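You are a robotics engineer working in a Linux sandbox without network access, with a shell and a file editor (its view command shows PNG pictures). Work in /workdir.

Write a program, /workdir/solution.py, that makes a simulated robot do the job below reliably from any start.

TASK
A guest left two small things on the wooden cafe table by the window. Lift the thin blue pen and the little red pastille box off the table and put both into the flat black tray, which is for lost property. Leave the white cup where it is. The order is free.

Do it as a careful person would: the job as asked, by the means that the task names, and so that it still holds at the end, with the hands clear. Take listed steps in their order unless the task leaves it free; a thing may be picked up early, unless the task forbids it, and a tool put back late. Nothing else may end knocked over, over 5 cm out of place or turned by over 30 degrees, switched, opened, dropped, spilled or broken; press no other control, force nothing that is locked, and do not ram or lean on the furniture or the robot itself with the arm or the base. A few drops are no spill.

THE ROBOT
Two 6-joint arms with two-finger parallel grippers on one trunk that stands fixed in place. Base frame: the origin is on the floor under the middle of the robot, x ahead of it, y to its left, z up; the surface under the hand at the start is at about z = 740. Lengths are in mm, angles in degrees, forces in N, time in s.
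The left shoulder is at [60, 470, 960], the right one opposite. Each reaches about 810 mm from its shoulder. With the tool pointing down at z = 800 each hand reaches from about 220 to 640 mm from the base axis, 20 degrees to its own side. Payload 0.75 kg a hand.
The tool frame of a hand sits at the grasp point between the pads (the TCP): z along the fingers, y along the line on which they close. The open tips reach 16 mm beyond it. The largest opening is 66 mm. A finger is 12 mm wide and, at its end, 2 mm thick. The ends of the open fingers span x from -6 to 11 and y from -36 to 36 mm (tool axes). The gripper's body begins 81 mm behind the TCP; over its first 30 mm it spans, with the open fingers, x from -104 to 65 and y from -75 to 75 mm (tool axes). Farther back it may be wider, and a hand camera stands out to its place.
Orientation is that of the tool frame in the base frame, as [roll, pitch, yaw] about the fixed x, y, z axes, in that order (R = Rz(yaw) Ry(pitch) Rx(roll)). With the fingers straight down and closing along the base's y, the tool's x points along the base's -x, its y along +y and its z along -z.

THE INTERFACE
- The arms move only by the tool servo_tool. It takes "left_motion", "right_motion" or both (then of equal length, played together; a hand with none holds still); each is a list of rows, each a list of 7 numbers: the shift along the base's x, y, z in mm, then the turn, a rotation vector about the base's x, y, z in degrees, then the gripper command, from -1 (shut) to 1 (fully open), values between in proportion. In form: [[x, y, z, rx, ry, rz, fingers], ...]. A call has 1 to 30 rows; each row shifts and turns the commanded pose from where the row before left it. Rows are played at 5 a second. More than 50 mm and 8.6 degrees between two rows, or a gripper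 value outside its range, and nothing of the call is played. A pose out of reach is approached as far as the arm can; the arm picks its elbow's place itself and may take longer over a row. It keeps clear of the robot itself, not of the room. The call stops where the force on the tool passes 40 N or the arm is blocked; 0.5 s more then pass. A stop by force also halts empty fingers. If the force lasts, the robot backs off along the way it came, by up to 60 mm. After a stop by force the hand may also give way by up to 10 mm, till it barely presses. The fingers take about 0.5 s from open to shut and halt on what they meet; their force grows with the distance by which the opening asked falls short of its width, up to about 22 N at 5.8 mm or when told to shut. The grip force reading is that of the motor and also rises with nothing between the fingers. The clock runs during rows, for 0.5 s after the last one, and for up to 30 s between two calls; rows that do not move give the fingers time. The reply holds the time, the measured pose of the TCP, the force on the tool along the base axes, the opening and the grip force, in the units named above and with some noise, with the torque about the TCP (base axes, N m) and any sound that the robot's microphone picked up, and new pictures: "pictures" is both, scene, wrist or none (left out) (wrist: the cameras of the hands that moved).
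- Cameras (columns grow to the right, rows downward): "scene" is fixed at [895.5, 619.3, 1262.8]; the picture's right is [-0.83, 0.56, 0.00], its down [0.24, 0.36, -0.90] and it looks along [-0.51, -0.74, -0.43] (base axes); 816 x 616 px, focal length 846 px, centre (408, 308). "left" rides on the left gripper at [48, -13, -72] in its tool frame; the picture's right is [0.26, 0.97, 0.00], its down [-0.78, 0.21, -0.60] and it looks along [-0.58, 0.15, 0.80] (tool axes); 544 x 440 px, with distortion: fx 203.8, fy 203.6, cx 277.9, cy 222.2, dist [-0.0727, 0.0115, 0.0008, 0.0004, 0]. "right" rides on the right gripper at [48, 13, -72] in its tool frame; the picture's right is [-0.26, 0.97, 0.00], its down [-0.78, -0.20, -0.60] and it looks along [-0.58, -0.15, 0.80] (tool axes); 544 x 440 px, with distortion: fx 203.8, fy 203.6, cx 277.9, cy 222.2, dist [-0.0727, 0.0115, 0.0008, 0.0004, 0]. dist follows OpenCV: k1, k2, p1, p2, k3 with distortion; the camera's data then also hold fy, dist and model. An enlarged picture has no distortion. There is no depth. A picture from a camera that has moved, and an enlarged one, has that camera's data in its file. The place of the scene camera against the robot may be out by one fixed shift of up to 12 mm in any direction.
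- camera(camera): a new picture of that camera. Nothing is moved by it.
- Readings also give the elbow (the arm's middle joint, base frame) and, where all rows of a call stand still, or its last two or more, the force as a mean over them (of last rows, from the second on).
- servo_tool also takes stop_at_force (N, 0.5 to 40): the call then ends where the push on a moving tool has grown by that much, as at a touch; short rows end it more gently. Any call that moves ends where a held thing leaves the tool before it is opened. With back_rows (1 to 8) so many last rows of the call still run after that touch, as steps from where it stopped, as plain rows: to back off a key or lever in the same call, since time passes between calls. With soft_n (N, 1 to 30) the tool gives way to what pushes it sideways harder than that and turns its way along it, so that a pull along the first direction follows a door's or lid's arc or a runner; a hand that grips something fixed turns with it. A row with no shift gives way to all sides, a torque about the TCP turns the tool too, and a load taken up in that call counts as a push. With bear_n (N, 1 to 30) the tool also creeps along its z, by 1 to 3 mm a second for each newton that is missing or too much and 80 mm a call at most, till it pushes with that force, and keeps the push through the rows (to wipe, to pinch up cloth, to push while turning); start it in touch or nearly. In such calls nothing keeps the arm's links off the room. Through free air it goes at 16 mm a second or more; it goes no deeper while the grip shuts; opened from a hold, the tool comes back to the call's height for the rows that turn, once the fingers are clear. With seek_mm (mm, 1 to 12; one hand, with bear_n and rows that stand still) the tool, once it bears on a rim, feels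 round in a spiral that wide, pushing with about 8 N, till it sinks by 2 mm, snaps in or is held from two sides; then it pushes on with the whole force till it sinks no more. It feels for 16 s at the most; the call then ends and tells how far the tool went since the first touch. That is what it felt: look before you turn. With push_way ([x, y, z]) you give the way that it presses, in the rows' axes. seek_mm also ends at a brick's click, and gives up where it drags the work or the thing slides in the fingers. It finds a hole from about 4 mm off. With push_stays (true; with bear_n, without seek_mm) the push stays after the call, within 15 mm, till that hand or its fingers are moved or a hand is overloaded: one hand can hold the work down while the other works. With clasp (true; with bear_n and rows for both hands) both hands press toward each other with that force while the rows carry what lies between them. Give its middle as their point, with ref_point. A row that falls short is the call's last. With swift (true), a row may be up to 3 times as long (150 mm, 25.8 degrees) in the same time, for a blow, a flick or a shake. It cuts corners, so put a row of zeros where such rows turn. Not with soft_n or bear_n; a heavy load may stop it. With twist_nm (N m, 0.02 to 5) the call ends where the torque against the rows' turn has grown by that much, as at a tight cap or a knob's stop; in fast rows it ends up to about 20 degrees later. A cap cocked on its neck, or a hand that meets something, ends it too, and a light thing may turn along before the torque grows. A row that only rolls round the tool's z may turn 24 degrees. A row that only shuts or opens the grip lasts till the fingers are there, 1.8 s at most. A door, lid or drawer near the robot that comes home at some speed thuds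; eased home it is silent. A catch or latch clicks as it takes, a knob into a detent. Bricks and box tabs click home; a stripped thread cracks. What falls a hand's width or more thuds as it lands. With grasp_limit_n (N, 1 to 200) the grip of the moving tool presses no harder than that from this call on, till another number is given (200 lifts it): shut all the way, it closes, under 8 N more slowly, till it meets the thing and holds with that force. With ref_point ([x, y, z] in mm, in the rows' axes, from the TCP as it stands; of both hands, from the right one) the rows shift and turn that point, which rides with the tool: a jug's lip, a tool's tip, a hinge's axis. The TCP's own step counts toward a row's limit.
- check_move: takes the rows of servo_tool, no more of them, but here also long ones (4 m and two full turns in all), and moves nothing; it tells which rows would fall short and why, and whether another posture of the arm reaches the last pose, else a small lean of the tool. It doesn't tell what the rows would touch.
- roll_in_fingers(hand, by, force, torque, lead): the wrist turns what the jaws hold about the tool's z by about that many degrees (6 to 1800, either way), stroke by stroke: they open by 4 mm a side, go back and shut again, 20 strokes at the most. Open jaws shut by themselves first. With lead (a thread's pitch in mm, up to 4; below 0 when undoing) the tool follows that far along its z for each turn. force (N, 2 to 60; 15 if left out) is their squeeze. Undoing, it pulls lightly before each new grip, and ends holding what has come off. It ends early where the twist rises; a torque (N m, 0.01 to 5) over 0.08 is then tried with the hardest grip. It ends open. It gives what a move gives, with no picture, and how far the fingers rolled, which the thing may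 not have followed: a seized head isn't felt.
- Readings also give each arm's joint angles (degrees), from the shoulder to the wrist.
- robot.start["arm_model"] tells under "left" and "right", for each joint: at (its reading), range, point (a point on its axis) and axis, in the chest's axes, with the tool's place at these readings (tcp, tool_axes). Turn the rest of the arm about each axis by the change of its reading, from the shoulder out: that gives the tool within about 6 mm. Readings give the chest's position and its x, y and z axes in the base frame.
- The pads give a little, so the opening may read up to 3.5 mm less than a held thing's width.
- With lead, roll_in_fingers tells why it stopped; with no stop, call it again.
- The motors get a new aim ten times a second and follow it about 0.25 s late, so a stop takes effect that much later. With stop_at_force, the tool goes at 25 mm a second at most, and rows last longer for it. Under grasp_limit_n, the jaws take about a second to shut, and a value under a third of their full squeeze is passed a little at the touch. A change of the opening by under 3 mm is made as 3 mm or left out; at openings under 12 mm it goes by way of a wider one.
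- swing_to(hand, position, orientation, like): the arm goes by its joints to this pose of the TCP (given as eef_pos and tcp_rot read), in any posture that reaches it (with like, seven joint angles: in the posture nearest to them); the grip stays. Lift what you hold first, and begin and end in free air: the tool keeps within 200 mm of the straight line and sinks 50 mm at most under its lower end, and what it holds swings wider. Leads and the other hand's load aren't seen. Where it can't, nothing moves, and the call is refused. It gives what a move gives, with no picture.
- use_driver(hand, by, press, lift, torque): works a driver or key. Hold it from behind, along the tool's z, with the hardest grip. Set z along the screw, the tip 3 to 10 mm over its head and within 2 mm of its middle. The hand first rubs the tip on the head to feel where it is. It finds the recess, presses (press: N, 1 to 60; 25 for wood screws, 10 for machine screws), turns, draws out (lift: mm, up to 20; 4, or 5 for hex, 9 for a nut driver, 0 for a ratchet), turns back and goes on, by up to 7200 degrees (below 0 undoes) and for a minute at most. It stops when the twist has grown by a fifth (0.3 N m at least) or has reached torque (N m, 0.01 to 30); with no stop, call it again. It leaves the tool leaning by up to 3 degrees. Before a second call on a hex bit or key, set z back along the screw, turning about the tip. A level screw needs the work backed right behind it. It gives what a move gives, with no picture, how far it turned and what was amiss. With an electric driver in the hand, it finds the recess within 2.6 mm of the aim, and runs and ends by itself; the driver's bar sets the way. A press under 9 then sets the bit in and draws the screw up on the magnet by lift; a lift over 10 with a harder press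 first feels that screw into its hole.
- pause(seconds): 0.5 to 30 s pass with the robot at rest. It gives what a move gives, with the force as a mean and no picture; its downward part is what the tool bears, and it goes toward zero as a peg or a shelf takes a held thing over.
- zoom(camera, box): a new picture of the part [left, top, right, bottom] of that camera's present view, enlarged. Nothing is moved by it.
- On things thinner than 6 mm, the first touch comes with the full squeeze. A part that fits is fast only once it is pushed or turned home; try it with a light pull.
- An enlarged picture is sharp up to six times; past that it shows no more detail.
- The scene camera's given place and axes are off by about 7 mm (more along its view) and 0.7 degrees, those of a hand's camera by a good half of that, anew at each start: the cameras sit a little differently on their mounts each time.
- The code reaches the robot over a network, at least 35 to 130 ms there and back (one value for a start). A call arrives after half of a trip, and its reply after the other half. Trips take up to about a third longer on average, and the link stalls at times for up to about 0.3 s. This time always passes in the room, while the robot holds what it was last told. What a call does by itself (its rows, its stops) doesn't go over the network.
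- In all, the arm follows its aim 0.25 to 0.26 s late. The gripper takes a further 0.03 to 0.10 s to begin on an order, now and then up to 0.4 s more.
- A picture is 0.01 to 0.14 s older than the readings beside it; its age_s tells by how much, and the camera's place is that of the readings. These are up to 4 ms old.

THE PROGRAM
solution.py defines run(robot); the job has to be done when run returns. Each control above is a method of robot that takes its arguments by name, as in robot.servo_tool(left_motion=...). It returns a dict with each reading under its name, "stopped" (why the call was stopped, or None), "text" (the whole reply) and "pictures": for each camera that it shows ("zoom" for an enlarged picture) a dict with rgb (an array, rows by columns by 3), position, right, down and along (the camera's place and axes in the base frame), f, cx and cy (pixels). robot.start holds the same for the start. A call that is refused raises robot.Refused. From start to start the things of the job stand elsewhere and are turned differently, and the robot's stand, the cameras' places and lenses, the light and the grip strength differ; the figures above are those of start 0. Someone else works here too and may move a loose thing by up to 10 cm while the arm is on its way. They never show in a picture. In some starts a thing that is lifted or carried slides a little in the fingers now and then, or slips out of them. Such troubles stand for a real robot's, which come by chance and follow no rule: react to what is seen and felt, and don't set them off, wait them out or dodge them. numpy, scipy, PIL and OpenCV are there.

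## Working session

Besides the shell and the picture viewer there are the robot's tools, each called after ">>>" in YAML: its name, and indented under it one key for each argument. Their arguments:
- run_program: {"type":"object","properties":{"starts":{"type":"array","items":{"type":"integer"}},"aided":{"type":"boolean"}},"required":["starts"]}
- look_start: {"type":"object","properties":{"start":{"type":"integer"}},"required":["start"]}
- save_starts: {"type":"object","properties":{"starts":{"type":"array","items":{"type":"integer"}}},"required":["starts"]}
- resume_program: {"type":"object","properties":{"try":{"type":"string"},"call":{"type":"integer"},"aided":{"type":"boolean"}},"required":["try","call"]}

Start 0 reads:
time_s: 0.0
left_eef_pos: [340.6, 98.1, 1027.1]
left_tcp_rot: [179.2, -0.5, 180.0]
left_wrist_force: [0.1, 0.4, -1.0]
left_torque: [-0.07, -0.02, -0.02]
left_gripper_width: 65.9
left_finger_force: 0.0
left_joint angles: [53.0, 22.4, 0.0, 65.2, 0.0, 93.3, 52.9]
left_elbow: [161.9, 335.1, 1215.0]
right_eef_pos: [359.7, -213.2, 1012.6]
right_tcp_rot: [-179.5, -0.5, 180.0]
right_wrist_force: [0.2, -0.1, 0.5]
right_torque: [0.01, -0.01, -0.01]
right_gripper_width: 65.9
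right_finger_force: 0.0
right_joint angles: [40.6, 7.8, 0.0, 89.2, 0.0, 83.7, 40.5]
right_elbow: [136.1, -405.1, 1249.1]
chest position: [0.0, 0.1, 960.0]
chest axes: [[1.0, -0.0002, 0.0], [0.0002, 1.0, 0.0], [0.0, 0.0, 1.0]]
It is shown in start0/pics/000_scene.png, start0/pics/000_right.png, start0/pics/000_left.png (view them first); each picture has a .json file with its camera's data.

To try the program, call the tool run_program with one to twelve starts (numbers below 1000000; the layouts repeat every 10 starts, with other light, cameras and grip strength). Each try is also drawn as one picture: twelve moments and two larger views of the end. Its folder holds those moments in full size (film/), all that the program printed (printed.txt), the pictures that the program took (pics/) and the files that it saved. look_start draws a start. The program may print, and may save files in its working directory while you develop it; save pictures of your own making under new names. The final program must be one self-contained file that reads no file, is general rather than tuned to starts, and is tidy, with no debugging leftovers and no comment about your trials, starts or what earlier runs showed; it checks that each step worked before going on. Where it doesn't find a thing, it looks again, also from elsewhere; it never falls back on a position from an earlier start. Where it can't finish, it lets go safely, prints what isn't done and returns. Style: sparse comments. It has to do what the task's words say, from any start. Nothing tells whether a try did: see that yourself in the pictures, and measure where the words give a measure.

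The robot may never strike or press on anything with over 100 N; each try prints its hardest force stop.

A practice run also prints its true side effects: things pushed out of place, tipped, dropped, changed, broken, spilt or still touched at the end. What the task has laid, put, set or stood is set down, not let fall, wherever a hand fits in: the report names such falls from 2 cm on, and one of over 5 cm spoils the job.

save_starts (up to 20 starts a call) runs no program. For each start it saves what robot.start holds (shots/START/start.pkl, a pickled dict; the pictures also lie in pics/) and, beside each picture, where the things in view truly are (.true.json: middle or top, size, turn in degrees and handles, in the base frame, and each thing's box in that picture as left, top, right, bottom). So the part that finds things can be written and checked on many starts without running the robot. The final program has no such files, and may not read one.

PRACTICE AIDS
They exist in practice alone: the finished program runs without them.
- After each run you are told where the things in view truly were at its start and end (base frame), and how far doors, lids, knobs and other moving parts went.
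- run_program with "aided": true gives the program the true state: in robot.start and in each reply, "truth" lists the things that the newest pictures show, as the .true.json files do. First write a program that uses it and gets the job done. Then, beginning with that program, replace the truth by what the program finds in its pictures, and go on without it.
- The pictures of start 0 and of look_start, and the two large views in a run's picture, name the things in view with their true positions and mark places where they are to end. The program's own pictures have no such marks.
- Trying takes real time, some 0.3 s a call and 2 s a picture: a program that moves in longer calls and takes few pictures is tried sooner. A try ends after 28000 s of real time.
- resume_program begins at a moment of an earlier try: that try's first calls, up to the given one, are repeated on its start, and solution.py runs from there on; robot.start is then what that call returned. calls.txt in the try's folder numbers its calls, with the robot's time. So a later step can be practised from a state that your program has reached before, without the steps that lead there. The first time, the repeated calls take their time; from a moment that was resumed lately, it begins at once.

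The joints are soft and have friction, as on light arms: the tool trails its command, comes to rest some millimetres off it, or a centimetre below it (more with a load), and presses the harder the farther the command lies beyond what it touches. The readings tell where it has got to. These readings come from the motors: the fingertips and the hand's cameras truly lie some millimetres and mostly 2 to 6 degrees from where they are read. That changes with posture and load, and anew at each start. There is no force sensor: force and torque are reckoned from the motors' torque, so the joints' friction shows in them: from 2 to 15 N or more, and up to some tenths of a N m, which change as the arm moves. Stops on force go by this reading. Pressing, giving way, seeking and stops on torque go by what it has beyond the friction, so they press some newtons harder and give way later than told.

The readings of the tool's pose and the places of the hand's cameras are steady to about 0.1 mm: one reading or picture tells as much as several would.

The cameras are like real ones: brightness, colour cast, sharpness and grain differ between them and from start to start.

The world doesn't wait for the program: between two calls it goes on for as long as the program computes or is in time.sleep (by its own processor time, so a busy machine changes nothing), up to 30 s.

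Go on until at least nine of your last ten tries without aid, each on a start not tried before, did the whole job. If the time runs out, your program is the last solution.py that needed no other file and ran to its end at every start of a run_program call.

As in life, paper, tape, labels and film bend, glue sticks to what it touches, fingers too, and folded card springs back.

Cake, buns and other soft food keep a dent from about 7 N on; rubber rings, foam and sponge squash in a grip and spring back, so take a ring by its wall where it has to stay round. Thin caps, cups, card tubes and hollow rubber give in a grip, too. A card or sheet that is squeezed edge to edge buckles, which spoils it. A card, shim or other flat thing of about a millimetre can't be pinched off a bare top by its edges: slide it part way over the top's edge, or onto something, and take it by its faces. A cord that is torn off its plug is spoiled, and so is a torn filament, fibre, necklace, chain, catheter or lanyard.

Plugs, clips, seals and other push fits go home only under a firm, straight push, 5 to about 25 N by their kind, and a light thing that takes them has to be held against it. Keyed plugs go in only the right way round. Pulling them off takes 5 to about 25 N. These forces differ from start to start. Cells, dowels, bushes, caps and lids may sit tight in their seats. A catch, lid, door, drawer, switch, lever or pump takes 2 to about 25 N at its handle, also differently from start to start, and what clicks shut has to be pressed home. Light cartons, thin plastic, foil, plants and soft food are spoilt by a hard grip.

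```bash
cd /workdir; ls -laR . | head -50; cat start0/pics/*.json; nproc; python3 -V; pip list 2>/dev/null
```

```text
.:
total 16
drwxr-xr-x  4 agent agent 4096 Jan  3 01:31 .
drwxr-xr-x 22 root  root  4096 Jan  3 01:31 ..
drwxr-xr-x  2 agent agent 4096 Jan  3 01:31 pics
drwxr-xr-x  3 agent agent 4096 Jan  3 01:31 start0

./pics:
total 8
drwxr-xr-x 2 agent agent 4096 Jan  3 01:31 .
drwxr-xr-x 4 agent agent 4096 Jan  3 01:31 ..

./start0:
total 12
drwxr-xr-x 3 agent agent 4096 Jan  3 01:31 .
drwxr-xr-x 4 agent agent 4096 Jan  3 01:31 ..
drwxr-xr-x 2 agent agent 4096 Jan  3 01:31 pics

./start0/pics:
total 1492
drwxr-xr-x 2 agent agent   4096 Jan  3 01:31 .
drwxr-xr-x 3 agent agent   4096 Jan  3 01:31 ..
-rw-r--r-- 1 agent agent    269 Jan  1  1970 000_left.json
-rw-r--r-- 1 agent agent 337918 Jan  1  1970 000_left.png
-rw-r--r-- 1 agent agent    276 Jan  1  1970 000_right.json
-rw-r--r-- 1 agent agent 350638 Jan  1  1970 000_right.png
-rw-r--r-- 1 agent agent    195 Jan  1  1970 000_scene.json
-rw-r--r-- 1 agent agent 814631 Jan  1  1970 000_scene.png
{"position": [293.2, 85.1, 1100.2], "right": [-0.2559, 0.9666, 0.0146], "down": [0.7808, 0.1977, 0.5926], "along": [0.57, 0.163, -0.8053], "f": 203.8, "cx": 277.9, "cy": 222.2, "fy": 203.6, "dist": [-0.0727, 0.0115, 0.0008, 0.0004, 0], "model": "radial", "age_s": 0.04}{"position": [312.4, -200.0, 1085.7], "right": [0.2547, 0.967, -0.0116], "down": [0.7814, -0.1987, 0.5916], "along": [0.5697, -0.1597, -0.8061], "f": 203.8, "cx": 277.9, "cy": 222.2, "fy": 203.6, "dist": [-0.0727, 0.0115, 0.0008, 0.0004, 0], "model": "radial", "age_s": 0.037}{"position": [895.5, 619.3, 1262.8], "right": [-0.8256, 0.5642, 0.0], "down": [0.2446, 0.3579, -0.9012], "along": [-0.5085, -0.744, -0.4335], "f": 846.2, "cx": 408.0, "cy": 308.0, "age_s":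 0.018}2
Python 3.13.15
```

View /workdir/start0/pics/000_scene.png

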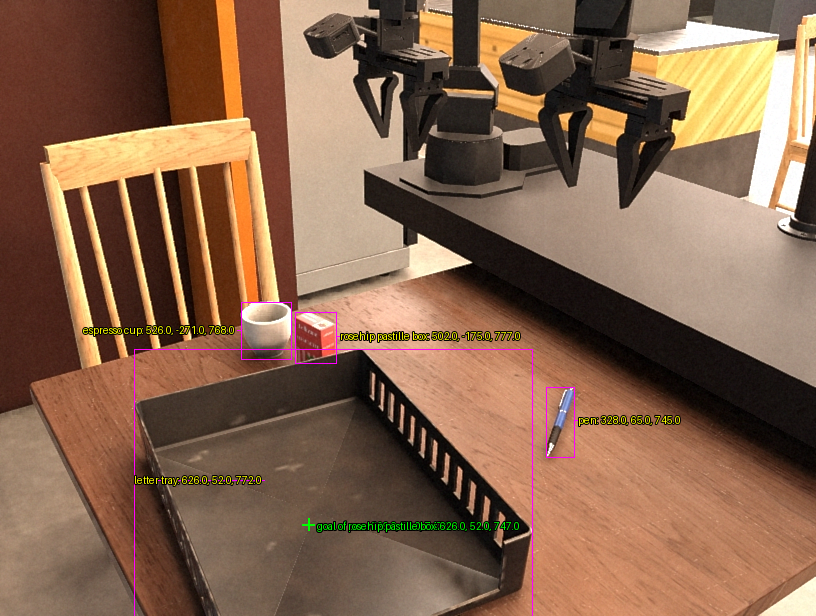

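View /workdir/start0/pics/000_right.png

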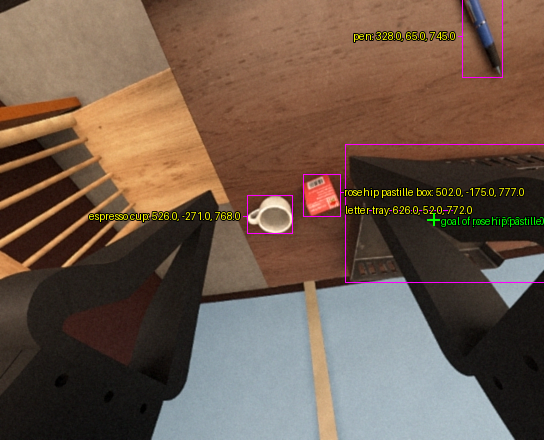

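View /workdir/start0/pics/000_left.png

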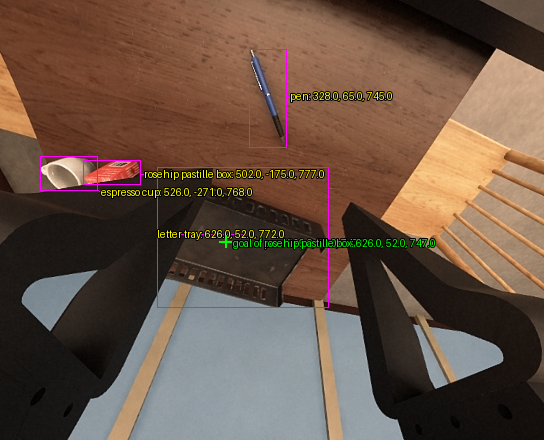

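>>> save_starts:
  starts: [0,1,2,3,4,5,6,7,8,9,10,11,12,13,14,15,16,17,18,19]

```text
shots/0: start.pkl, pics/000_scene.true.json, pics/000_right.true.json, pics/000_left.true.json
shots/1: start.pkl, pics/000_scene.true.json, pics/000_right.true.json, pics/000_left.true.json
shots/2: start.pkl, pics/000_scene.true.json, pics/000_right.true.json, pics/000_left.true.json
shots/3: start.pkl, pics/000_scene.true.json, pics/000_right.true.json, pics/000_left.true.json
shots/4: start.pkl, pics/000_scene.true.json, pics/000_right.true.json, pics/000_left.true.json
shots/5: start.pkl, pics/000_scene.true.json, pics/000_right.true.json, pics/000_left.true.json
shots/6: start.pkl, pics/000_scene.true.json, pics/000_right.true.json, pics/000_left.true.json
shots/7: start.pkl, pics/000_scene.true.json, pics/000_right.true.json, pics/000_left.true.json
shots/8: start.pkl, pics/000_scene.true.json, pics/000_right.true.json, pics/000_left.true.json
shots/9: start.pkl, pics/000_scene.true.json, pics/000_right.true.json, pics/000_left.true.json
shots/10: start.pkl, pics/000_scene.true.json, pics/000_right.true.json, pics/000_left.true.json
shots/11: start.pkl, pics/000_scene.true.json, pics/000_right.true.json, pics/000_left.true.json
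shots/12: start.pkl, pics/000_scene.true.json, pics/000_right.true.json, pics/000_left.true.json
shots/13: start.pkl, pics/000_scene.true.json, pics/000_right.true.json, pics/000_left.true.json
shots/14: start.pkl, pics/000_scene.true.json, pics/000_right.true.json, pics/000_left.true.json
shots/15: start.pkl, pics/000_scene.true.json, pics/000_right.true.json, pics/000_left.true.json
shots/16: start.pkl, pics/000_scene.true.json, pics/000_right.true.json, pics/000_left.true.json
shots/17: start.pkl, pics/000_scene.true.json, pics/000_right.true.json, pics/000_left.true.json
shots/18: start.pkl, pics/000_scene.true.json, pics/000_right.true.json, pics/000_left.true.json
shots/19: start.pkl, pics/000_scene.true.json, pics/000_right.true.json, pics/000_left.true.json
```

```bash
cd /workdir; ls shots/0 shots/0/pics; cat shots/0/pics/*.true.json; python3 -c "
import pickle, numpy as np
s=pickle.load(open('shots/0/start.pkl','rb'))
def show(d,ind=0):
    for k,v in d.items():
        if isinstance(v,dict): print(' '*ind,k); show(v,ind+2)
        elif isinstance(v,np.ndarray): print(' '*ind,k,v.shape, v if v.size<10 else '')
        else: print(' '*ind,k,repr(v))
show(s)
import cv2, scipy, PIL; print(cv2.__version__, scipy.__version__, np.__version__)
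"; python3 -c "import sklearn" ; python3 -c "import torch"; python3 -c "import matplotlib"; python3 -c "import skimage"
```

```text
shots/0:
pics
start.pkl

shots/0/pics:
000_left.json
000_left.png
000_left.true.json
000_right.json
000_right.png
000_right.true.json
000_scene.json
000_scene.png
000_scene.true.json
{"time_s": 0.0, "things": [{"name": "pen", "centre": [328.0, 65.0, 745.0], "size": [142.0, 12.0, 10.0], "yaw": 36.0, "tilt": 0, "foot_top_z": [740.0, 750.0], "box": [249, 49, 286, 147]}, {"name": "letter tray", "centre": [626.0, 52.0, 772.0], "size": [255.0, 345.0, 65.0], "yaw": 173.0, "tilt": 0, "foot_top_z": [740.0, 805.0], "box": [157, 167, 328, 307]}, {"name": "rosehip pastille box", "centre": [502.0, -175.0, 777.0], "size": [48.0, 22.0, 75.0], "yaw": 103.0, "tilt": 0, "foot_top_z": [740.0, 815.0], "box": [83, 160, 140, 184]}, {"name": "espresso cup", "centre": [526.0, -271.0, 768.0], "size": [84.0, 60.0, 56.0], "yaw": -90.0, "tilt": 0, "foot_top_z": [740.0, 796.0], "handles": [[526.0, -310.0, 777.0]], "box": [40, 156, 97, 190]}]}{"time_s": 0.0, "things": [{"name": "pen", "centre": [328.0, 65.0, 745.0], "size": [142.0, 12.0, 10.0], "yaw": 36.0, "tilt": 0, "foot_top_z": [740.0, 750.0], "box": [462, -5, 502, 77]}, {"name": "letter tray", "centre": [626.0, 52.0, 772.0], "size": [255.0, 345.0, 65.0], "yaw": 173.0, "tilt": 0, "foot_top_z": [740.0, 805.0], "box": [345, 144, 560, 282]}, {"name": "rosehip pastille box", "centre": [502.0, -175.0, 777.0], "size": [48.0, 22.0, 75.0], "yaw": 103.0, "tilt": 0, "foot_top_z": [740.0, 815.0], "box": [303, 174, 340, 216]}, {"name": "espresso cup", "centre": [526.0, -271.0, 768.0], "size": [84.0, 60.0, 56.0], "yaw": -90.0, "tilt": 0, "foot_top_z": [740.0, 796.0], "handles": [[526.0, -310.0, 777.0]], "box": [247, 195, 292, 233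]}]}{"time_s": 0.0, "things": [{"name": "pen", "centre": [328.0, 65.0, 745.0], "size": [142.0, 12.0, 10.0], "yaw": 36.0, "tilt": 0, "foot_top_z": [740.0, 750.0], "box": [546, 387, 574, 457]}, {"name": "letter tray", "centre": [626.0, 52.0, 772.0], "size": [255.0, 345.0, 65.0], "yaw": 173.0, "tilt": 0, "foot_top_z": [740.0, 805.0], "box": [134, 349, 532, 616]}, {"name": "rosehip pastille box", "centre": [502.0, -175.0, 777.0], "size": [48.0, 22.0, 75.0], "yaw": 103.0, "tilt": 0, "foot_top_z": [740.0, 815.0], "box": [295, 312, 336, 363]}, {"name": "espresso cup", "centre": [526.0, -271.0, 768.0], "size": [84.0, 60.0, 56.0], "yaw": -90.0, "tilt": 0, "foot_top_z": [740.0, 796.0], "handles": [[526.0, -310.0, 777.0]], "box": [241, 302, 291, 359]}]} stopped None
 text 'time_s: 0.0\nleft_eef_pos: [340.6, 98.1, 1027.1]\nleft_tcp_rot: [179.2, -0.5, 180.0]\nleft_wrist_force: [0.1, 0.4, -1.0]\nleft_torque: [-0.07, -0.02, -0.02]\nleft_gripper_width: 65.9\nleft_finger_force: 0.0\nleft_joint angles: [53.0, 22.4, 0.0, 65.2, 0.0, 93.3, 52.9]\nleft_elbow: [161.9, 335.1, 1215.0]\nright_eef_pos: [359.7, -213.2, 1012.6]\nright_tcp_rot: [-179.5, -0.5, 180.0]\nright_wrist_force: [0.2, -0.1, 0.5]\nright_torque: [0.01, -0.01, -0.01]\nright_gripper_width: 65.9\nright_finger_force: 0.0\nright_joint angles: [40.6, 7.8, 0.0, 89.2, 0.0, 83.7, 40.5]\nright_elbow: [136.1, -405.1, 1249.1]\nchest position: [0.0, 0.1, 960.0]\nchest axes: [[1.0, -0.0002, 0.0], [0.0002, 1.0, 0.0], [0.0, 0.0, 1.0]]'
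 time_s 0.0
 left_eef_pos [340.6, 98.1, 1027.1]
 left_tcp_rot [179.2, -0.5, 180.0]
 left_wrist_force [0.1, 0.4, -1.0]
 left_torque [-0.07, -0.02, -0.02]
 left_gripper_width 65.9
 left_finger_force 0.0
 left_joint angles [53.0, 22.4, 0.0, 65.2, 0.0, 93.3, 52.9]
 left_elbow [161.9, 335.1, 1215.0]
 right_eef_pos [359.7, -213.2, 1012.6]
 right_tcp_rot [-179.5, -0.5, 180.0]
 right_wrist_force [0.2, -0.1, 0.5]
 right_torque [0.01, -0.01, -0.01]
 right_gripper_width 65.9
 right_finger_force 0.0
 right_joint angles [40.6, 7.8, 0.0, 89.2, 0.0, 83.7, 40.5]
 right_elbow [136.1, -405.1, 1249.1]
 chest position [0.0, 0.1, 960.0]
 chest axes [[1.0, -0.0002, 0.0], [0.0002, 1.0, 0.0], [0.0, 0.0, 1.0]]
 pictures
   scene
     position (3,) [ 895.5  619.3 1262.8]
     right (3,) [-0.8256  0.5642  0.    ]
     down (3,) [ 0.2446  0.3579 -0.9012]
     along (3,) [-0.5085 -0.744  -0.4335]
     f 846.2
     cx 408.0
     cy 308.0
     age_s 0.018
     rgb (616, 816, 3) 
   right
     position (3,) [ 312.4 -200.  1085.7]
     right (3,) [ 0.2547  0.967  -0.0116]
     down (3,) [ 0.7814 -0.1987  0.5916]
     along (3,) [ 0.5697 -0.1597 -0.8061]
     f 203.8
     cx 277.9
     cy 222.2
     fy 203.6
     dist (5,) [-0.0727  0.0115  0.0008  0.0004  0.    ]
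     model 'radial'
     age_s 0.037
     rgb (440, 544, 3) 
   left
     position (3,) [ 293.2   85.1 1100.2]
     right (3,) [-0.2559  0.9666  0.0146]
     down (3,) [0.7808 0.1977 0.5926]
     along (3,) [ 0.57    0.163  -0.8053]
     f 203.8
     cx 277.9
     cy 222.2
     fy 203.6
     dist (5,) [-0.0727  0.0115  0.0008  0.0004  0.    ]
     model 'radial'
     age_s 0.04
     rgb (440, 544, 3) 
 arm_model
   left
     at [52.97, 22.44, 0.0, 65.2, 0.0, 93.32, 52.89]
     range [[-175.0, 175.0], [-104.0, 70.0], [0.0, 0.0], [2.0, 178.0], [-175.0, 175.0], [-105.0, 126.0], [-175.0, 175.0]]
     point [[60.0, 470.0, -48.1], [60.0, 470.0, 0.0], [60.0, 470.0, 0.0], [162.1, 334.7, 254.6], [282.5, 175.1, 262.8], [342.6, 95.4, 267.0], [341.6, 96.8, 162.2]]
     axis [[0.0, 0.0, -1.0], [0.7983, 0.6023, 0.0], [0.0, 0.0, 0.0], [0.7983, 0.6023, 0.0], [-0.6018, 0.7976, -0.0413], [0.7983, 0.6023, 0.0001], [0.01, -0.0133, 0.9999]]
     slides [False, False, False, False, False, False, False]
     tcp [340.7, 98.0, 67.3]
     tool_axes [[-1.0, 0.0005, 0.0092], [0.0006, 0.9999, 0.0133], [-0.0092, 0.0133, -0.9999]]
   right
     at [40.6, 7.8, 0.0, 89.24, -0.01, 83.73, 40.52]
     range [[-175.0, 175.0], [-104.0, 70.0], [0.0, 0.0], [2.0, 178.0], [-175.0, 175.0], [-105.0, 126.0], [-175.0, 175.0]]
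     point [[60.0, -470.0, -48.0], [60.0, -470.0, 0.0], [60.0, -470.0, 0.0], [135.7, -405.1, 289.1], [286.4, -275.9, 264.6], [361.8, -211.3, 252.4], [360.7, -212.2, 147.6]]
     axis [[0.0, 0.0, 1.0], [-0.6508, 0.7592, 0.0], [0.0, 0.0, 0.0], [-0.6508, 0.7592, 0.0], [0.7535, 0.6459, -0.1226], [-0.6508, 0.7592, -0.0001], [-0.0101, -0.0089, -0.9999]]
     slides [False, False, False, False, False, False, False]
     tcp [359.8, -213.1, 52.6]
     tool_axes [[-1.0, -0.0007, 0.0093], [-0.0008, 1.0, -0.0089], [-0.0093, -0.0089, -0.9999]]
4.12.0 1.16.1 2.3.5Traceback (most recent call last):
  File "<string>", line 1, in <module>
    import sklearn
ModuleNotFoundError: No module named 'sklearn'
Traceback (most recent call last):
  File "<string>", line 1, in <module>
    import torch
ModuleNotFoundError: No module named 'torch'
Traceback (most recent call last):
  File "<string>", line 1, in <module>
    import matplotlib
ModuleNotFoundError: No module named 'matplotlib'
Traceback (most recent call last):
  File "<string>", line 1, in <module>
    import skimage
ModuleNotFoundError: No module named 'skimage'
```

```bash
cd /workdir; mkdir -p dev; cat > dev/mont.py <<'E'
import cv2, numpy as np, sys
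def mont(ims, cols, scale=1.0):
    ims=[cv2.resize(i,None,fx=scale,fy=scale,interpolation=cv2.INTER_AREA) for i in ims]
    h=max(i.shape[0] for i in ims); w=max(i.shape[1] for i in ims)
    rows=(len(ims)+cols-1)//cols
    M=np.zeros((rows*h,cols*w,3),np.uint8)
    for k,i in enumerate(ims):
        M[(k//cols)*h:(k//cols)*h+i.shape[0],(k%cols)*w:(k%cols)*w+i.shape[1]]=i
    return M
E
cd dev; python3 -c "
from mont import *
def L(s,c):
    i=cv2.imread(f'../shots/{s}/pics/000_{c}.png'); cv2.putText(i,str(s),(10,40),0,1.4,(0,255,0),3); return i
cv2.imwrite('m1.png',mont([L(s,'scene') for s in range(1,10)],3,0.75))
cv2.imwrite('m2.png',mont([L(s,'scene') for s in range(10,19)],3,0.75))
"
```

```text
(no output)
```

View /workdir/dev/m1.png

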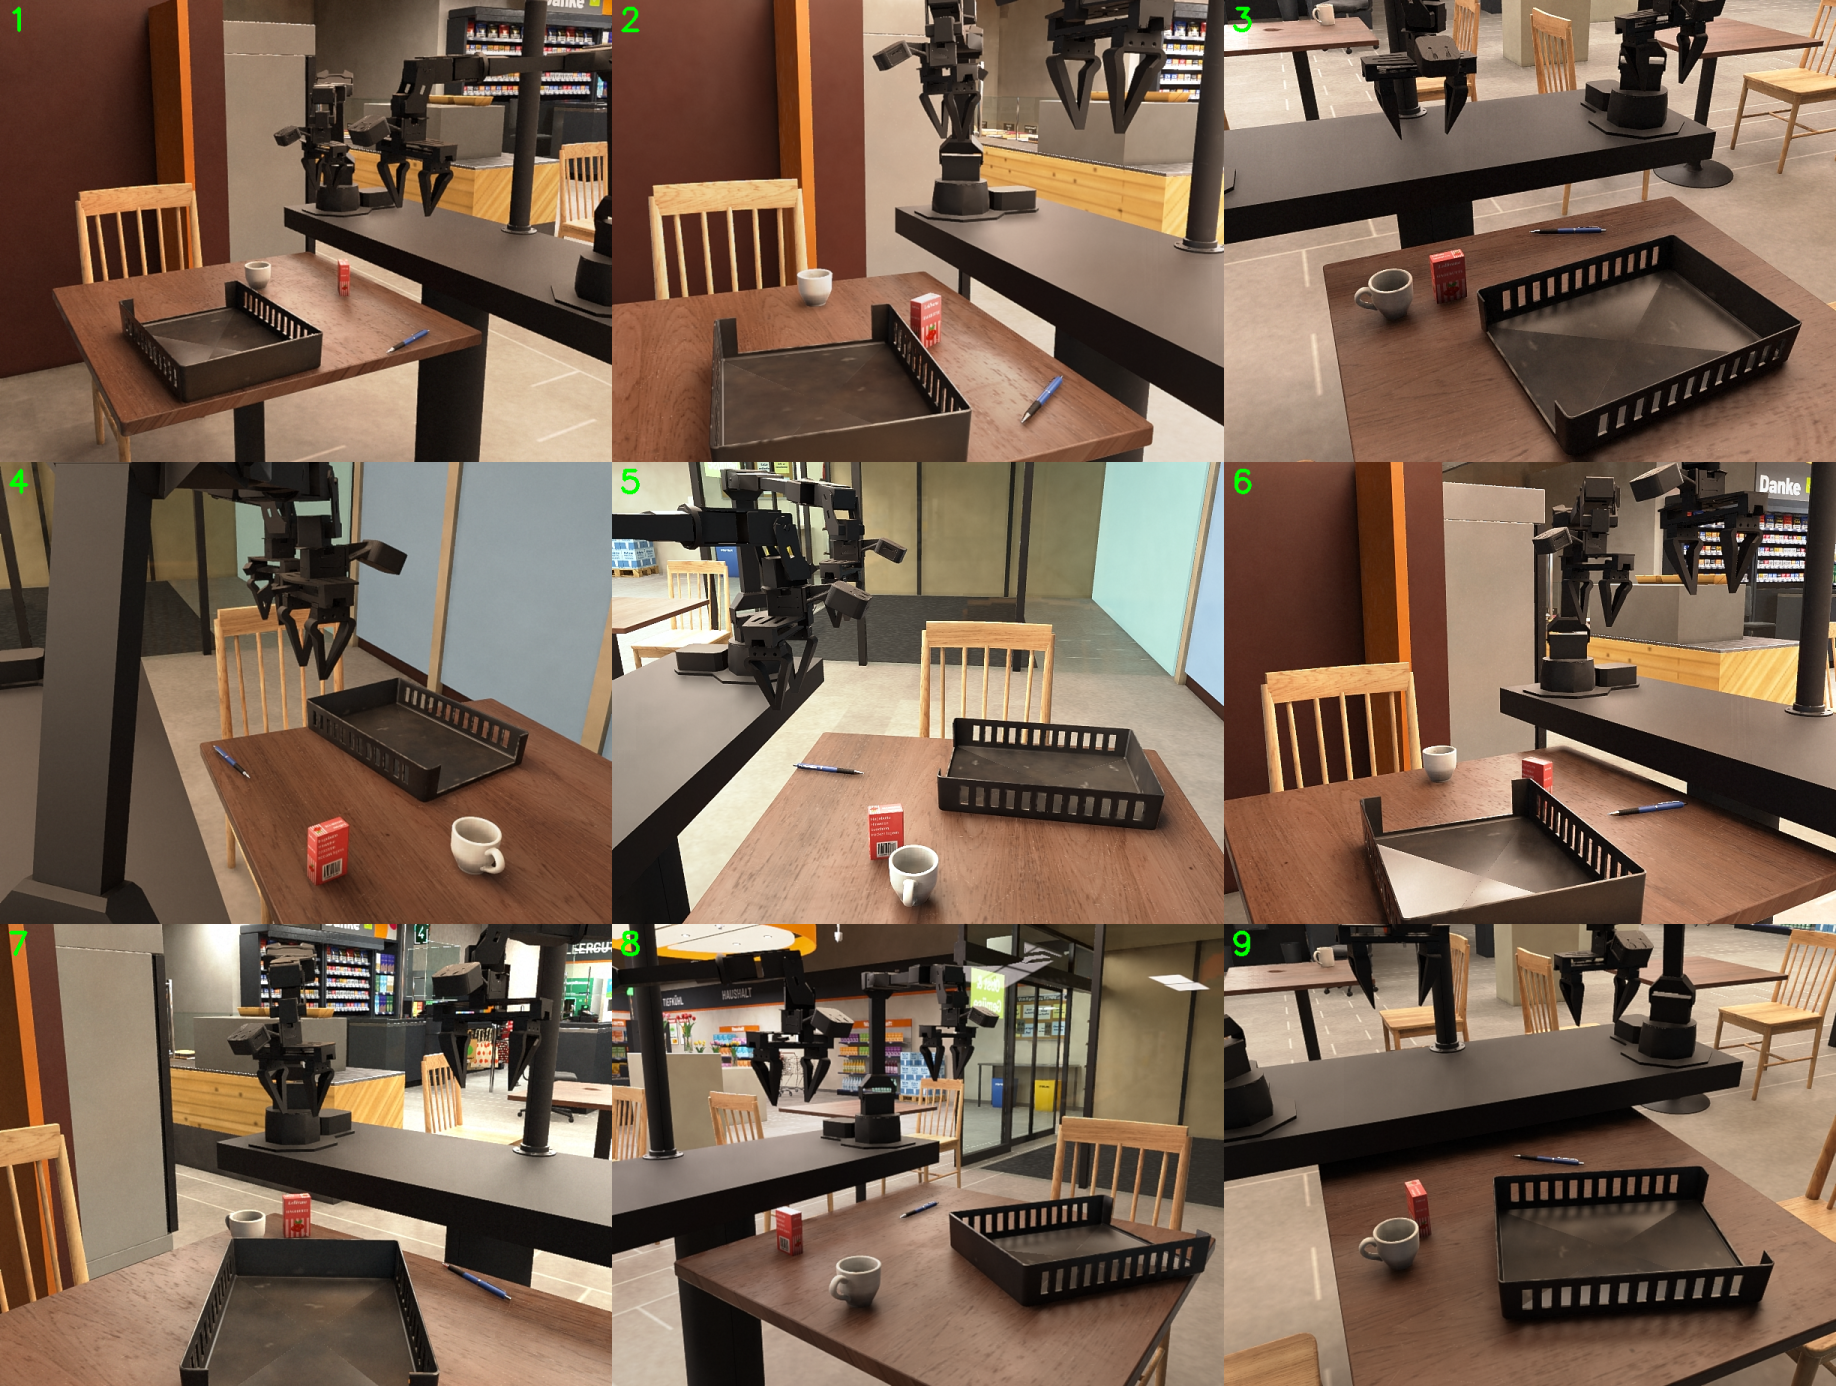

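```bash
cd /workdir; cat > dev/summ.py <<'E'
import json,pickle,sys,numpy as np
for s in map(int,sys.argv[1:]):
    st=pickle.load(open(f'/workdir/shots/{s}/start.pkl','rb'))
    T={}
    for c in ('scene','left','right'):
        for t in json.load(open(f'/workdir/shots/{s}/pics/000_{c}.true.json'))['things']: T[t['name']]=t
    print(s,'L',st['left_eef_pos'],'R',st['right_eef_pos'],'cam',st['pictures']['scene']['position'],st['pictures']['scene']['f'],'chest',st['chest position'])
    for n,t in T.items(): print('    ',n,t['centre'],t['size'],t['yaw'],t['tilt'],t['foot_top_z'])
E
python3 dev/summ.py $(seq 0 19)
```

```text
0 L [340.6, 98.1, 1027.1] R [359.7, -213.2, 1012.6] cam [ 895.5  619.3 1262.8] 846.2 chest [0.0, 0.1, 960.0]
     pen [328.0, 65.0, 745.0] [142.0, 12.0, 10.0] 36.0 0 [740.0, 750.0]
     letter tray [626.0, 52.0, 772.0] [255.0, 345.0, 65.0] 173.0 0 [740.0, 805.0]
     rosehip pastille box [502.0, -175.0, 777.0] [48.0, 22.0, 75.0] 103.0 0 [740.0, 815.0]
     espresso cup [526.0, -271.0, 768.0] [84.0, 60.0, 56.0] -90.0 0 [740.0, 796.0]
1 L [448.2, 374.9, 1031.9] R [345.9, -74.5, 989.6] cam [1064.  1158.6 1222.6] 846.2 chest [0.0, 0.2, 960.0]
     pen [363.0, 272.0, 745.0] [142.0, 12.0, 10.0] 19.0 0 [740.0, 750.0]
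     letter tray [687.0, 120.0, 772.0] [255.0, 345.0, 65.0] 2.0 0 [740.0, 805.0]
     rosehip pastille box [313.0, -34.0, 777.0] [48.0, 22.0, 75.0] -116.0 0 [740.0, 815.0]
     espresso cup [470.0, -175.0, 768.0] [84.0, 60.0, 56.0] -90.0 0 [740.0, 796.0]
2 L [315.6, 355.6, 1097.0] R [287.2, -43.5, 1056.7] cam [ 705.8  871.2 1111.9] 846.2 chest [0.0, 0.0, 960.0]
     pen [292.0, 250.0, 745.0] [142.0, 12.0, 10.0] 37.0 0 [740.0, 750.0]
     letter tray [548.0, 163.0, 772.0] [255.0, 345.0, 65.0] -5.0 0 [740.0, 805.0]
     rosehip pastille box [357.0, 28.0, 777.0] [48.0, 22.0, 75.0] -153.0 0 [740.0, 815.0]
     espresso cup [470.0, -232.0, 768.0] [84.0, 60.0, 56.0] -90.0 0 [740.0, 796.0]
3 L [384.3, 296.8, 1034.0] R [345.8, -73.4, 989.3] cam [1113.5 -230.1 1252.1] 748.3 chest [0.1, 0.1, 960.1]
     pen [311.0, 179.0, 745.0] [142.0, 12.0, 10.0] -110.0 0 [740.0, 750.0]
     letter tray [619.0, 124.0, 772.0] [255.0, 345.0, 65.0] 5.0 0 [740.0, 805.0]
     rosehip pastille box [421.0, -74.0, 777.0] [48.0, 22.0, 75.0] 91.0 0 [740.0, 815.0]
     espresso cup [426.0, -171.0, 768.0] [84.0, 60.0, 56.0] -90.0 0 [740.0, 796.0]
4 L [401.0, 220.8, 990.0] R [330.3, -126.5, 1015.6] cam [  93.5 -700.3 1204.2] 720.4 chest [-0.0, -0.1, 960.0]
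     pen [287.0, 145.0, 745.0] [142.0, 12.0, 10.0] -77.0 0 [740.0, 750.0]
     letter tray [628.0, 100.0, 772.0] [255.0, 345.0, 65.0] 12.0 0 [740.0, 805.0]
     rosehip pastille box [333.0, -189.0, 777.0] [48.0, 22.0, 75.0] -171.0 0 [740.0, 815.0]
     espresso cup [520.0, -251.0, 768.0] [84.0, 60.0, 56.0] -90.0 0 [740.0, 796.0]
5 L [341.6, 240.8, 1023.4] R [345.8, -75.4, 989.5] cam [ 604.7 -711.4 1211.7] 716.8 chest [-0.2, -0.0, 960.0]
     pen [314.0, 168.0, 745.0] [142.0, 12.0, 10.0] -6.0 0 [740.0, 750.0]
     letter tray [706.0, 176.0, 772.0] [255.0, 345.0, 65.0] -92.0 0 [740.0, 805.0]
     rosehip pastille box [469.0, -64.0, 777.0] [48.0, 22.0, 75.0] -163.0 0 [740.0, 815.0]
     espresso cup [520.0, -157.0, 768.0] [84.0, 60.0, 56.0] -90.0 0 [740.0, 796.0]
6 L [292.2, 200.9, 1100.0] R [283.4, -60.2, 1042.8] cam [ 905.   784.1 1090.1] 846.2 chest [0.1, 0.1, 960.0]
     pen [266.0, 65.0, 745.0] [142.0, 12.0, 10.0] -12.0 0 [740.0, 750.0]
     letter tray [591.0, 137.0, 772.0] [255.0, 345.0, 65.0] -10.0 0 [740.0, 805.0]
     rosehip pastille box [399.0, -54.0, 777.0] [48.0, 22.0, 75.0] -73.0 0 [740.0, 815.0]
     espresso cup [483.0, -271.0, 768.0] [84.0, 60.0, 56.0] -90.0 0 [740.0, 796.0]
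7 L [332.7, 122.6, 1055.1] R [380.9, -171.9, 989.8] cam [1107.4  452.6 1146.6] 814.3 chest [0.0, -0.0, 960.0]
     pen [292.0, 102.0, 745.0] [142.0, 12.0, 10.0] -110.0 0 [740.0, 750.0]
     letter tray [571.0, 14.0, 772.0] [255.0, 345.0, 65.0] 128.0 0 [740.0, 805.0]
     rosehip pastille box [318.0, -232.0, 777.0] [48.0, 22.0, 75.0] 142.0 0 [740.0, 815.0]
     espresso cup [414.0, -271.0, 768.0] [84.0, 60.0, 56.0] -90.0 0 [740.0, 796.0]
8 L [386.8, 326.8, 1040.0] R [351.0, -48.9, 1014.5] cam [1027.5 -605.2 1083.2] 697.3 chest [0.0, -0.1, 960.1]
     pen [358.0, 274.0, 745.0] [142.0, 12.0, 10.0] -89.0 0 [740.0, 750.0]
     letter tray [720.0, 224.0, 772.0] [255.0, 345.0, 65.0] 149.0 0 [740.0, 805.0]
     rosehip pastille box [320.0, -49.0, 777.0] [48.0, 22.0, 75.0] 176.0 0 [740.0, 815.0]
     espresso cup [547.0, -121.0, 768.0] [84.0, 60.0, 56.0] -90.0 0 [740.0, 796.0]
9 L [330.8, 127.1, 1023.1] R [301.0, -187.3, 1077.4] cam [1115.9 -319.6 1234.9] 735.4 chest [-0.1, 0.1, 960.0]
     pen [281.0, 57.0, 745.0] [142.0, 12.0, 10.0] -127.0 0 [740.0, 750.0]
     letter tray [571.0, 34.0, 772.0] [255.0, 345.0, 65.0] 162.0 0 [740.0, 805.0]
     rosehip pastille box [401.0, -215.0, 777.0] [48.0, 22.0, 75.0] -177.0 0 [740.0, 815.0]
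     espresso cup [471.0, -271.0, 768.0] [84.0, 60.0, 56.0] -90.0 0 [740.0, 796.0]
10 L [332.2, 124.7, 1054.9] R [309.1, -172.6, 1081.4] cam [ 677.1  803.4 1070.8] 812.6 chest [0.2, 0.2, 960.0]
     pen [328.0, 65.0, 745.0] [142.0, 12.0, 10.0] 36.0 0 [740.0, 750.0]
     letter tray [626.0, 52.0, 772.0] [255.0, 345.0, 65.0] 173.0 0 [740.0, 805.0]
     rosehip pastille box [502.0, -175.0, 777.0] [48.0, 22.0, 75.0] 103.0 0 [740.0, 815.0]
     espresso cup [526.0, -271.0, 768.0] [84.0, 60.0, 56.0] -90.0 0 [740.0, 796.0]
11 L [450.8, 363.0, 1018.0] R [345.7, -76.2, 1020.2] cam [ 303.3 -693.2 1185.2] 627.2 chest [-0.1, 0.0, 960.2]
     pen [363.0, 272.0, 745.0] [142.0, 12.0, 10.0] 19.0 0 [740.0, 750.0]
     letter tray [687.0, 120.0, 772.0] [255.0, 345.0, 65.0] 2.0 0 [740.0, 805.0]
     rosehip pastille box [313.0, -34.0, 777.0] [48.0, 22.0, 75.0] -116.0 0 [740.0, 815.0]
     espresso cup [470.0, -175.0, 768.0] [84.0, 60.0, 56.0] -90.0 0 [740.0, 796.0]
12 L [306.4, 339.0, 1101.7] R [352.6, -31.7, 988.2] cam [ 628.2  894.5 1121.9] 846.2 chest [-0.0, 0.0, 959.9]
     pen [292.0, 250.0, 745.0] [142.0, 12.0, 10.0] 37.0 0 [740.0, 750.0]
     letter tray [548.0, 163.0, 772.0] [255.0, 345.0, 65.0] -5.0 0 [740.0, 805.0]
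     rosehip pastille box [357.0, 28.0, 777.0] [48.0, 22.0, 75.0] -153.0 0 [740.0, 815.0]
     espresso cup [470.0, -232.0, 768.0] [84.0, 60.0, 56.0] -90.0 0 [740.0, 796.0]
13 L [305.6, 180.0, 1097.5] R [286.1, -46.6, 1068.5] cam [ 480.2 -712.8 1128.3] 758.8 chest [-0.0, 0.0, 960.1]
     pen [311.0, 179.0, 745.0] [142.0, 12.0, 10.0] -110.0 0 [740.0, 750.0]
     letter tray [619.0, 124.0, 772.0] [255.0, 345.0, 65.0] 5.0 0 [740.0, 805.0]
     rosehip pastille box [421.0, -74.0, 777.0] [48.0, 22.0, 75.0] 91.0 0 [740.0, 815.0]
     espresso cup [426.0, -171.0, 768.0] [84.0, 60.0, 56.0] -90.0 0 [740.0, 796.0]
14 L [331.5, 125.4, 989.9] R [280.5, -73.8, 1049.0] cam [1157.1 -792.1 1378.9] 846.2 chest [0.1, 0.1, 959.9]
     pen [287.0, 145.0, 745.0] [142.0, 12.0, 10.0] -77.0 0 [740.0, 750.0]
     letter tray [628.0, 100.0, 772.0] [255.0, 345.0, 65.0] 12.0 0 [740.0, 805.0]
     rosehip pastille box [333.0, -189.0, 777.0] [48.0, 22.0, 75.0] -171.0 0 [740.0, 815.0]
     espresso cup [520.0, -251.0, 768.0] [84.0, 60.0, 56.0] -90.0 0 [740.0, 796.0]
15 L [282.8, 213.2, 1117.7] R [281.5, -70.8, 1053.7] cam [ 472.7 -739.8 1150.5] 698.6 chest [0.0, -0.0, 960.1]
     pen [314.0, 168.0, 745.0] [142.0, 12.0, 10.0] -6.0 0 [740.0, 750.0]
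     letter tray [706.0, 176.0, 772.0] [255.0, 345.0, 65.0] -93.0 0 [740.0, 805.0]
     rosehip pastille box [469.0, -64.0, 777.0] [48.0, 22.0, 75.0] -163.0 0 [740.0, 815.0]
     espresso cup [520.0, -157.0, 768.0] [84.0, 60.0, 56.0] -90.0 0 [740.0, 796.0]
16 L [309.8, 172.5, 1115.3] R [347.4, -67.3, 989.9] cam [ 975.1  668.3 1229.7] 846.2 chest [-0.0, -0.1, 960.0]
     pen [266.0, 65.0, 745.0] [142.0, 12.0, 10.0] -12.0 0 [740.0, 750.0]
     letter tray [591.0, 137.0, 772.0] [255.0, 345.0, 65.0] -9.0 0 [740.0, 805.0]
     rosehip pastille box [399.0, -54.0, 777.0] [48.0, 22.0, 75.0] -73.0 0 [740.0, 815.0]
     espresso cup [483.0, -271.0, 768.0] [84.0, 60.0, 56.0] -90.0 0 [740.0, 796.0]
17 L [339.1, 103.0, 989.6] R [314.0, -164.8, 1047.8] cam [1173.8  350.6 1118.6] 846.2 chest [0.1, -0.3, 959.9]
     pen [292.0, 102.0, 745.0] [142.0, 12.0, 10.0] -110.0 0 [740.0, 750.0]
     letter tray [571.0, 14.0, 772.0] [255.0, 345.0, 65.0] 128.0 0 [740.0, 805.0]
     rosehip pastille box [318.0, -232.0, 777.0] [48.0, 22.0, 75.0] 142.0 0 [740.0, 815.0]
     espresso cup [414.0, -271.0, 768.0] [84.0, 60.0, 56.0] -90.0 0 [740.0, 796.0]
18 L [417.5, 420.7, 1102.2] R [350.8, -52.8, 1033.5] cam [1137.2 -504.4 1130.2] 818.5 chest [0.1, 0.0, 960.1]
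     pen [358.0, 274.0, 745.0] [142.0, 12.0, 10.0] -89.0 0 [740.0, 750.0]
     letter tray [720.0, 224.0, 772.0] [255.0, 345.0, 65.0] 149.0 0 [740.0, 805.0]
     rosehip pastille box [320.0, -49.0, 777.0] [48.0, 22.0, 75.0] 176.0 0 [740.0, 815.0]
     espresso cup [547.0, -121.0, 768.0] [84.0, 60.0, 56.0] -90.0 0 [740.0, 796.0]
19 L [341.6, 93.9, 1014.5] R [319.9, -151.5, 1019.2] cam [  50.3 -702.5 1259.6] 734.6 chest [0.2, 0.2, 959.9]
     pen [281.0, 57.0, 745.0] [142.0, 12.0, 10.0] -127.0 0 [740.0, 750.0]
     letter tray [571.0, 34.0, 772.0] [255.0, 345.0, 65.0] 162.0 0 [740.0, 805.0]
     rosehip pastille box [401.0, -215.0, 777.0] [48.0, 22.0, 75.0] -177.0 0 [740.0, 815.0]
     espresso cup [471.0, -271.0, 768.0] [84.0, 60.0, 56.0] -90.0 0 [740.0, 796.0]
```

```bash
cd /workdir/dev; python3 -c "
from mont import *
def L(s,c):
    i=cv2.imread(f'../shots/{s}/pics/000_{c}.png'); cv2.putText(i,str(s),(10,40),0,1.4,(0,255,0),3); return i
cv2.imwrite('m1.png',mont([L(s,'left') for s in range(0,12)],4,0.85))
cv2.imwrite('m2.png',mont([L(s,'right') for s in range(0,12)],4,0.85))
"
```

```text
(no output)
```

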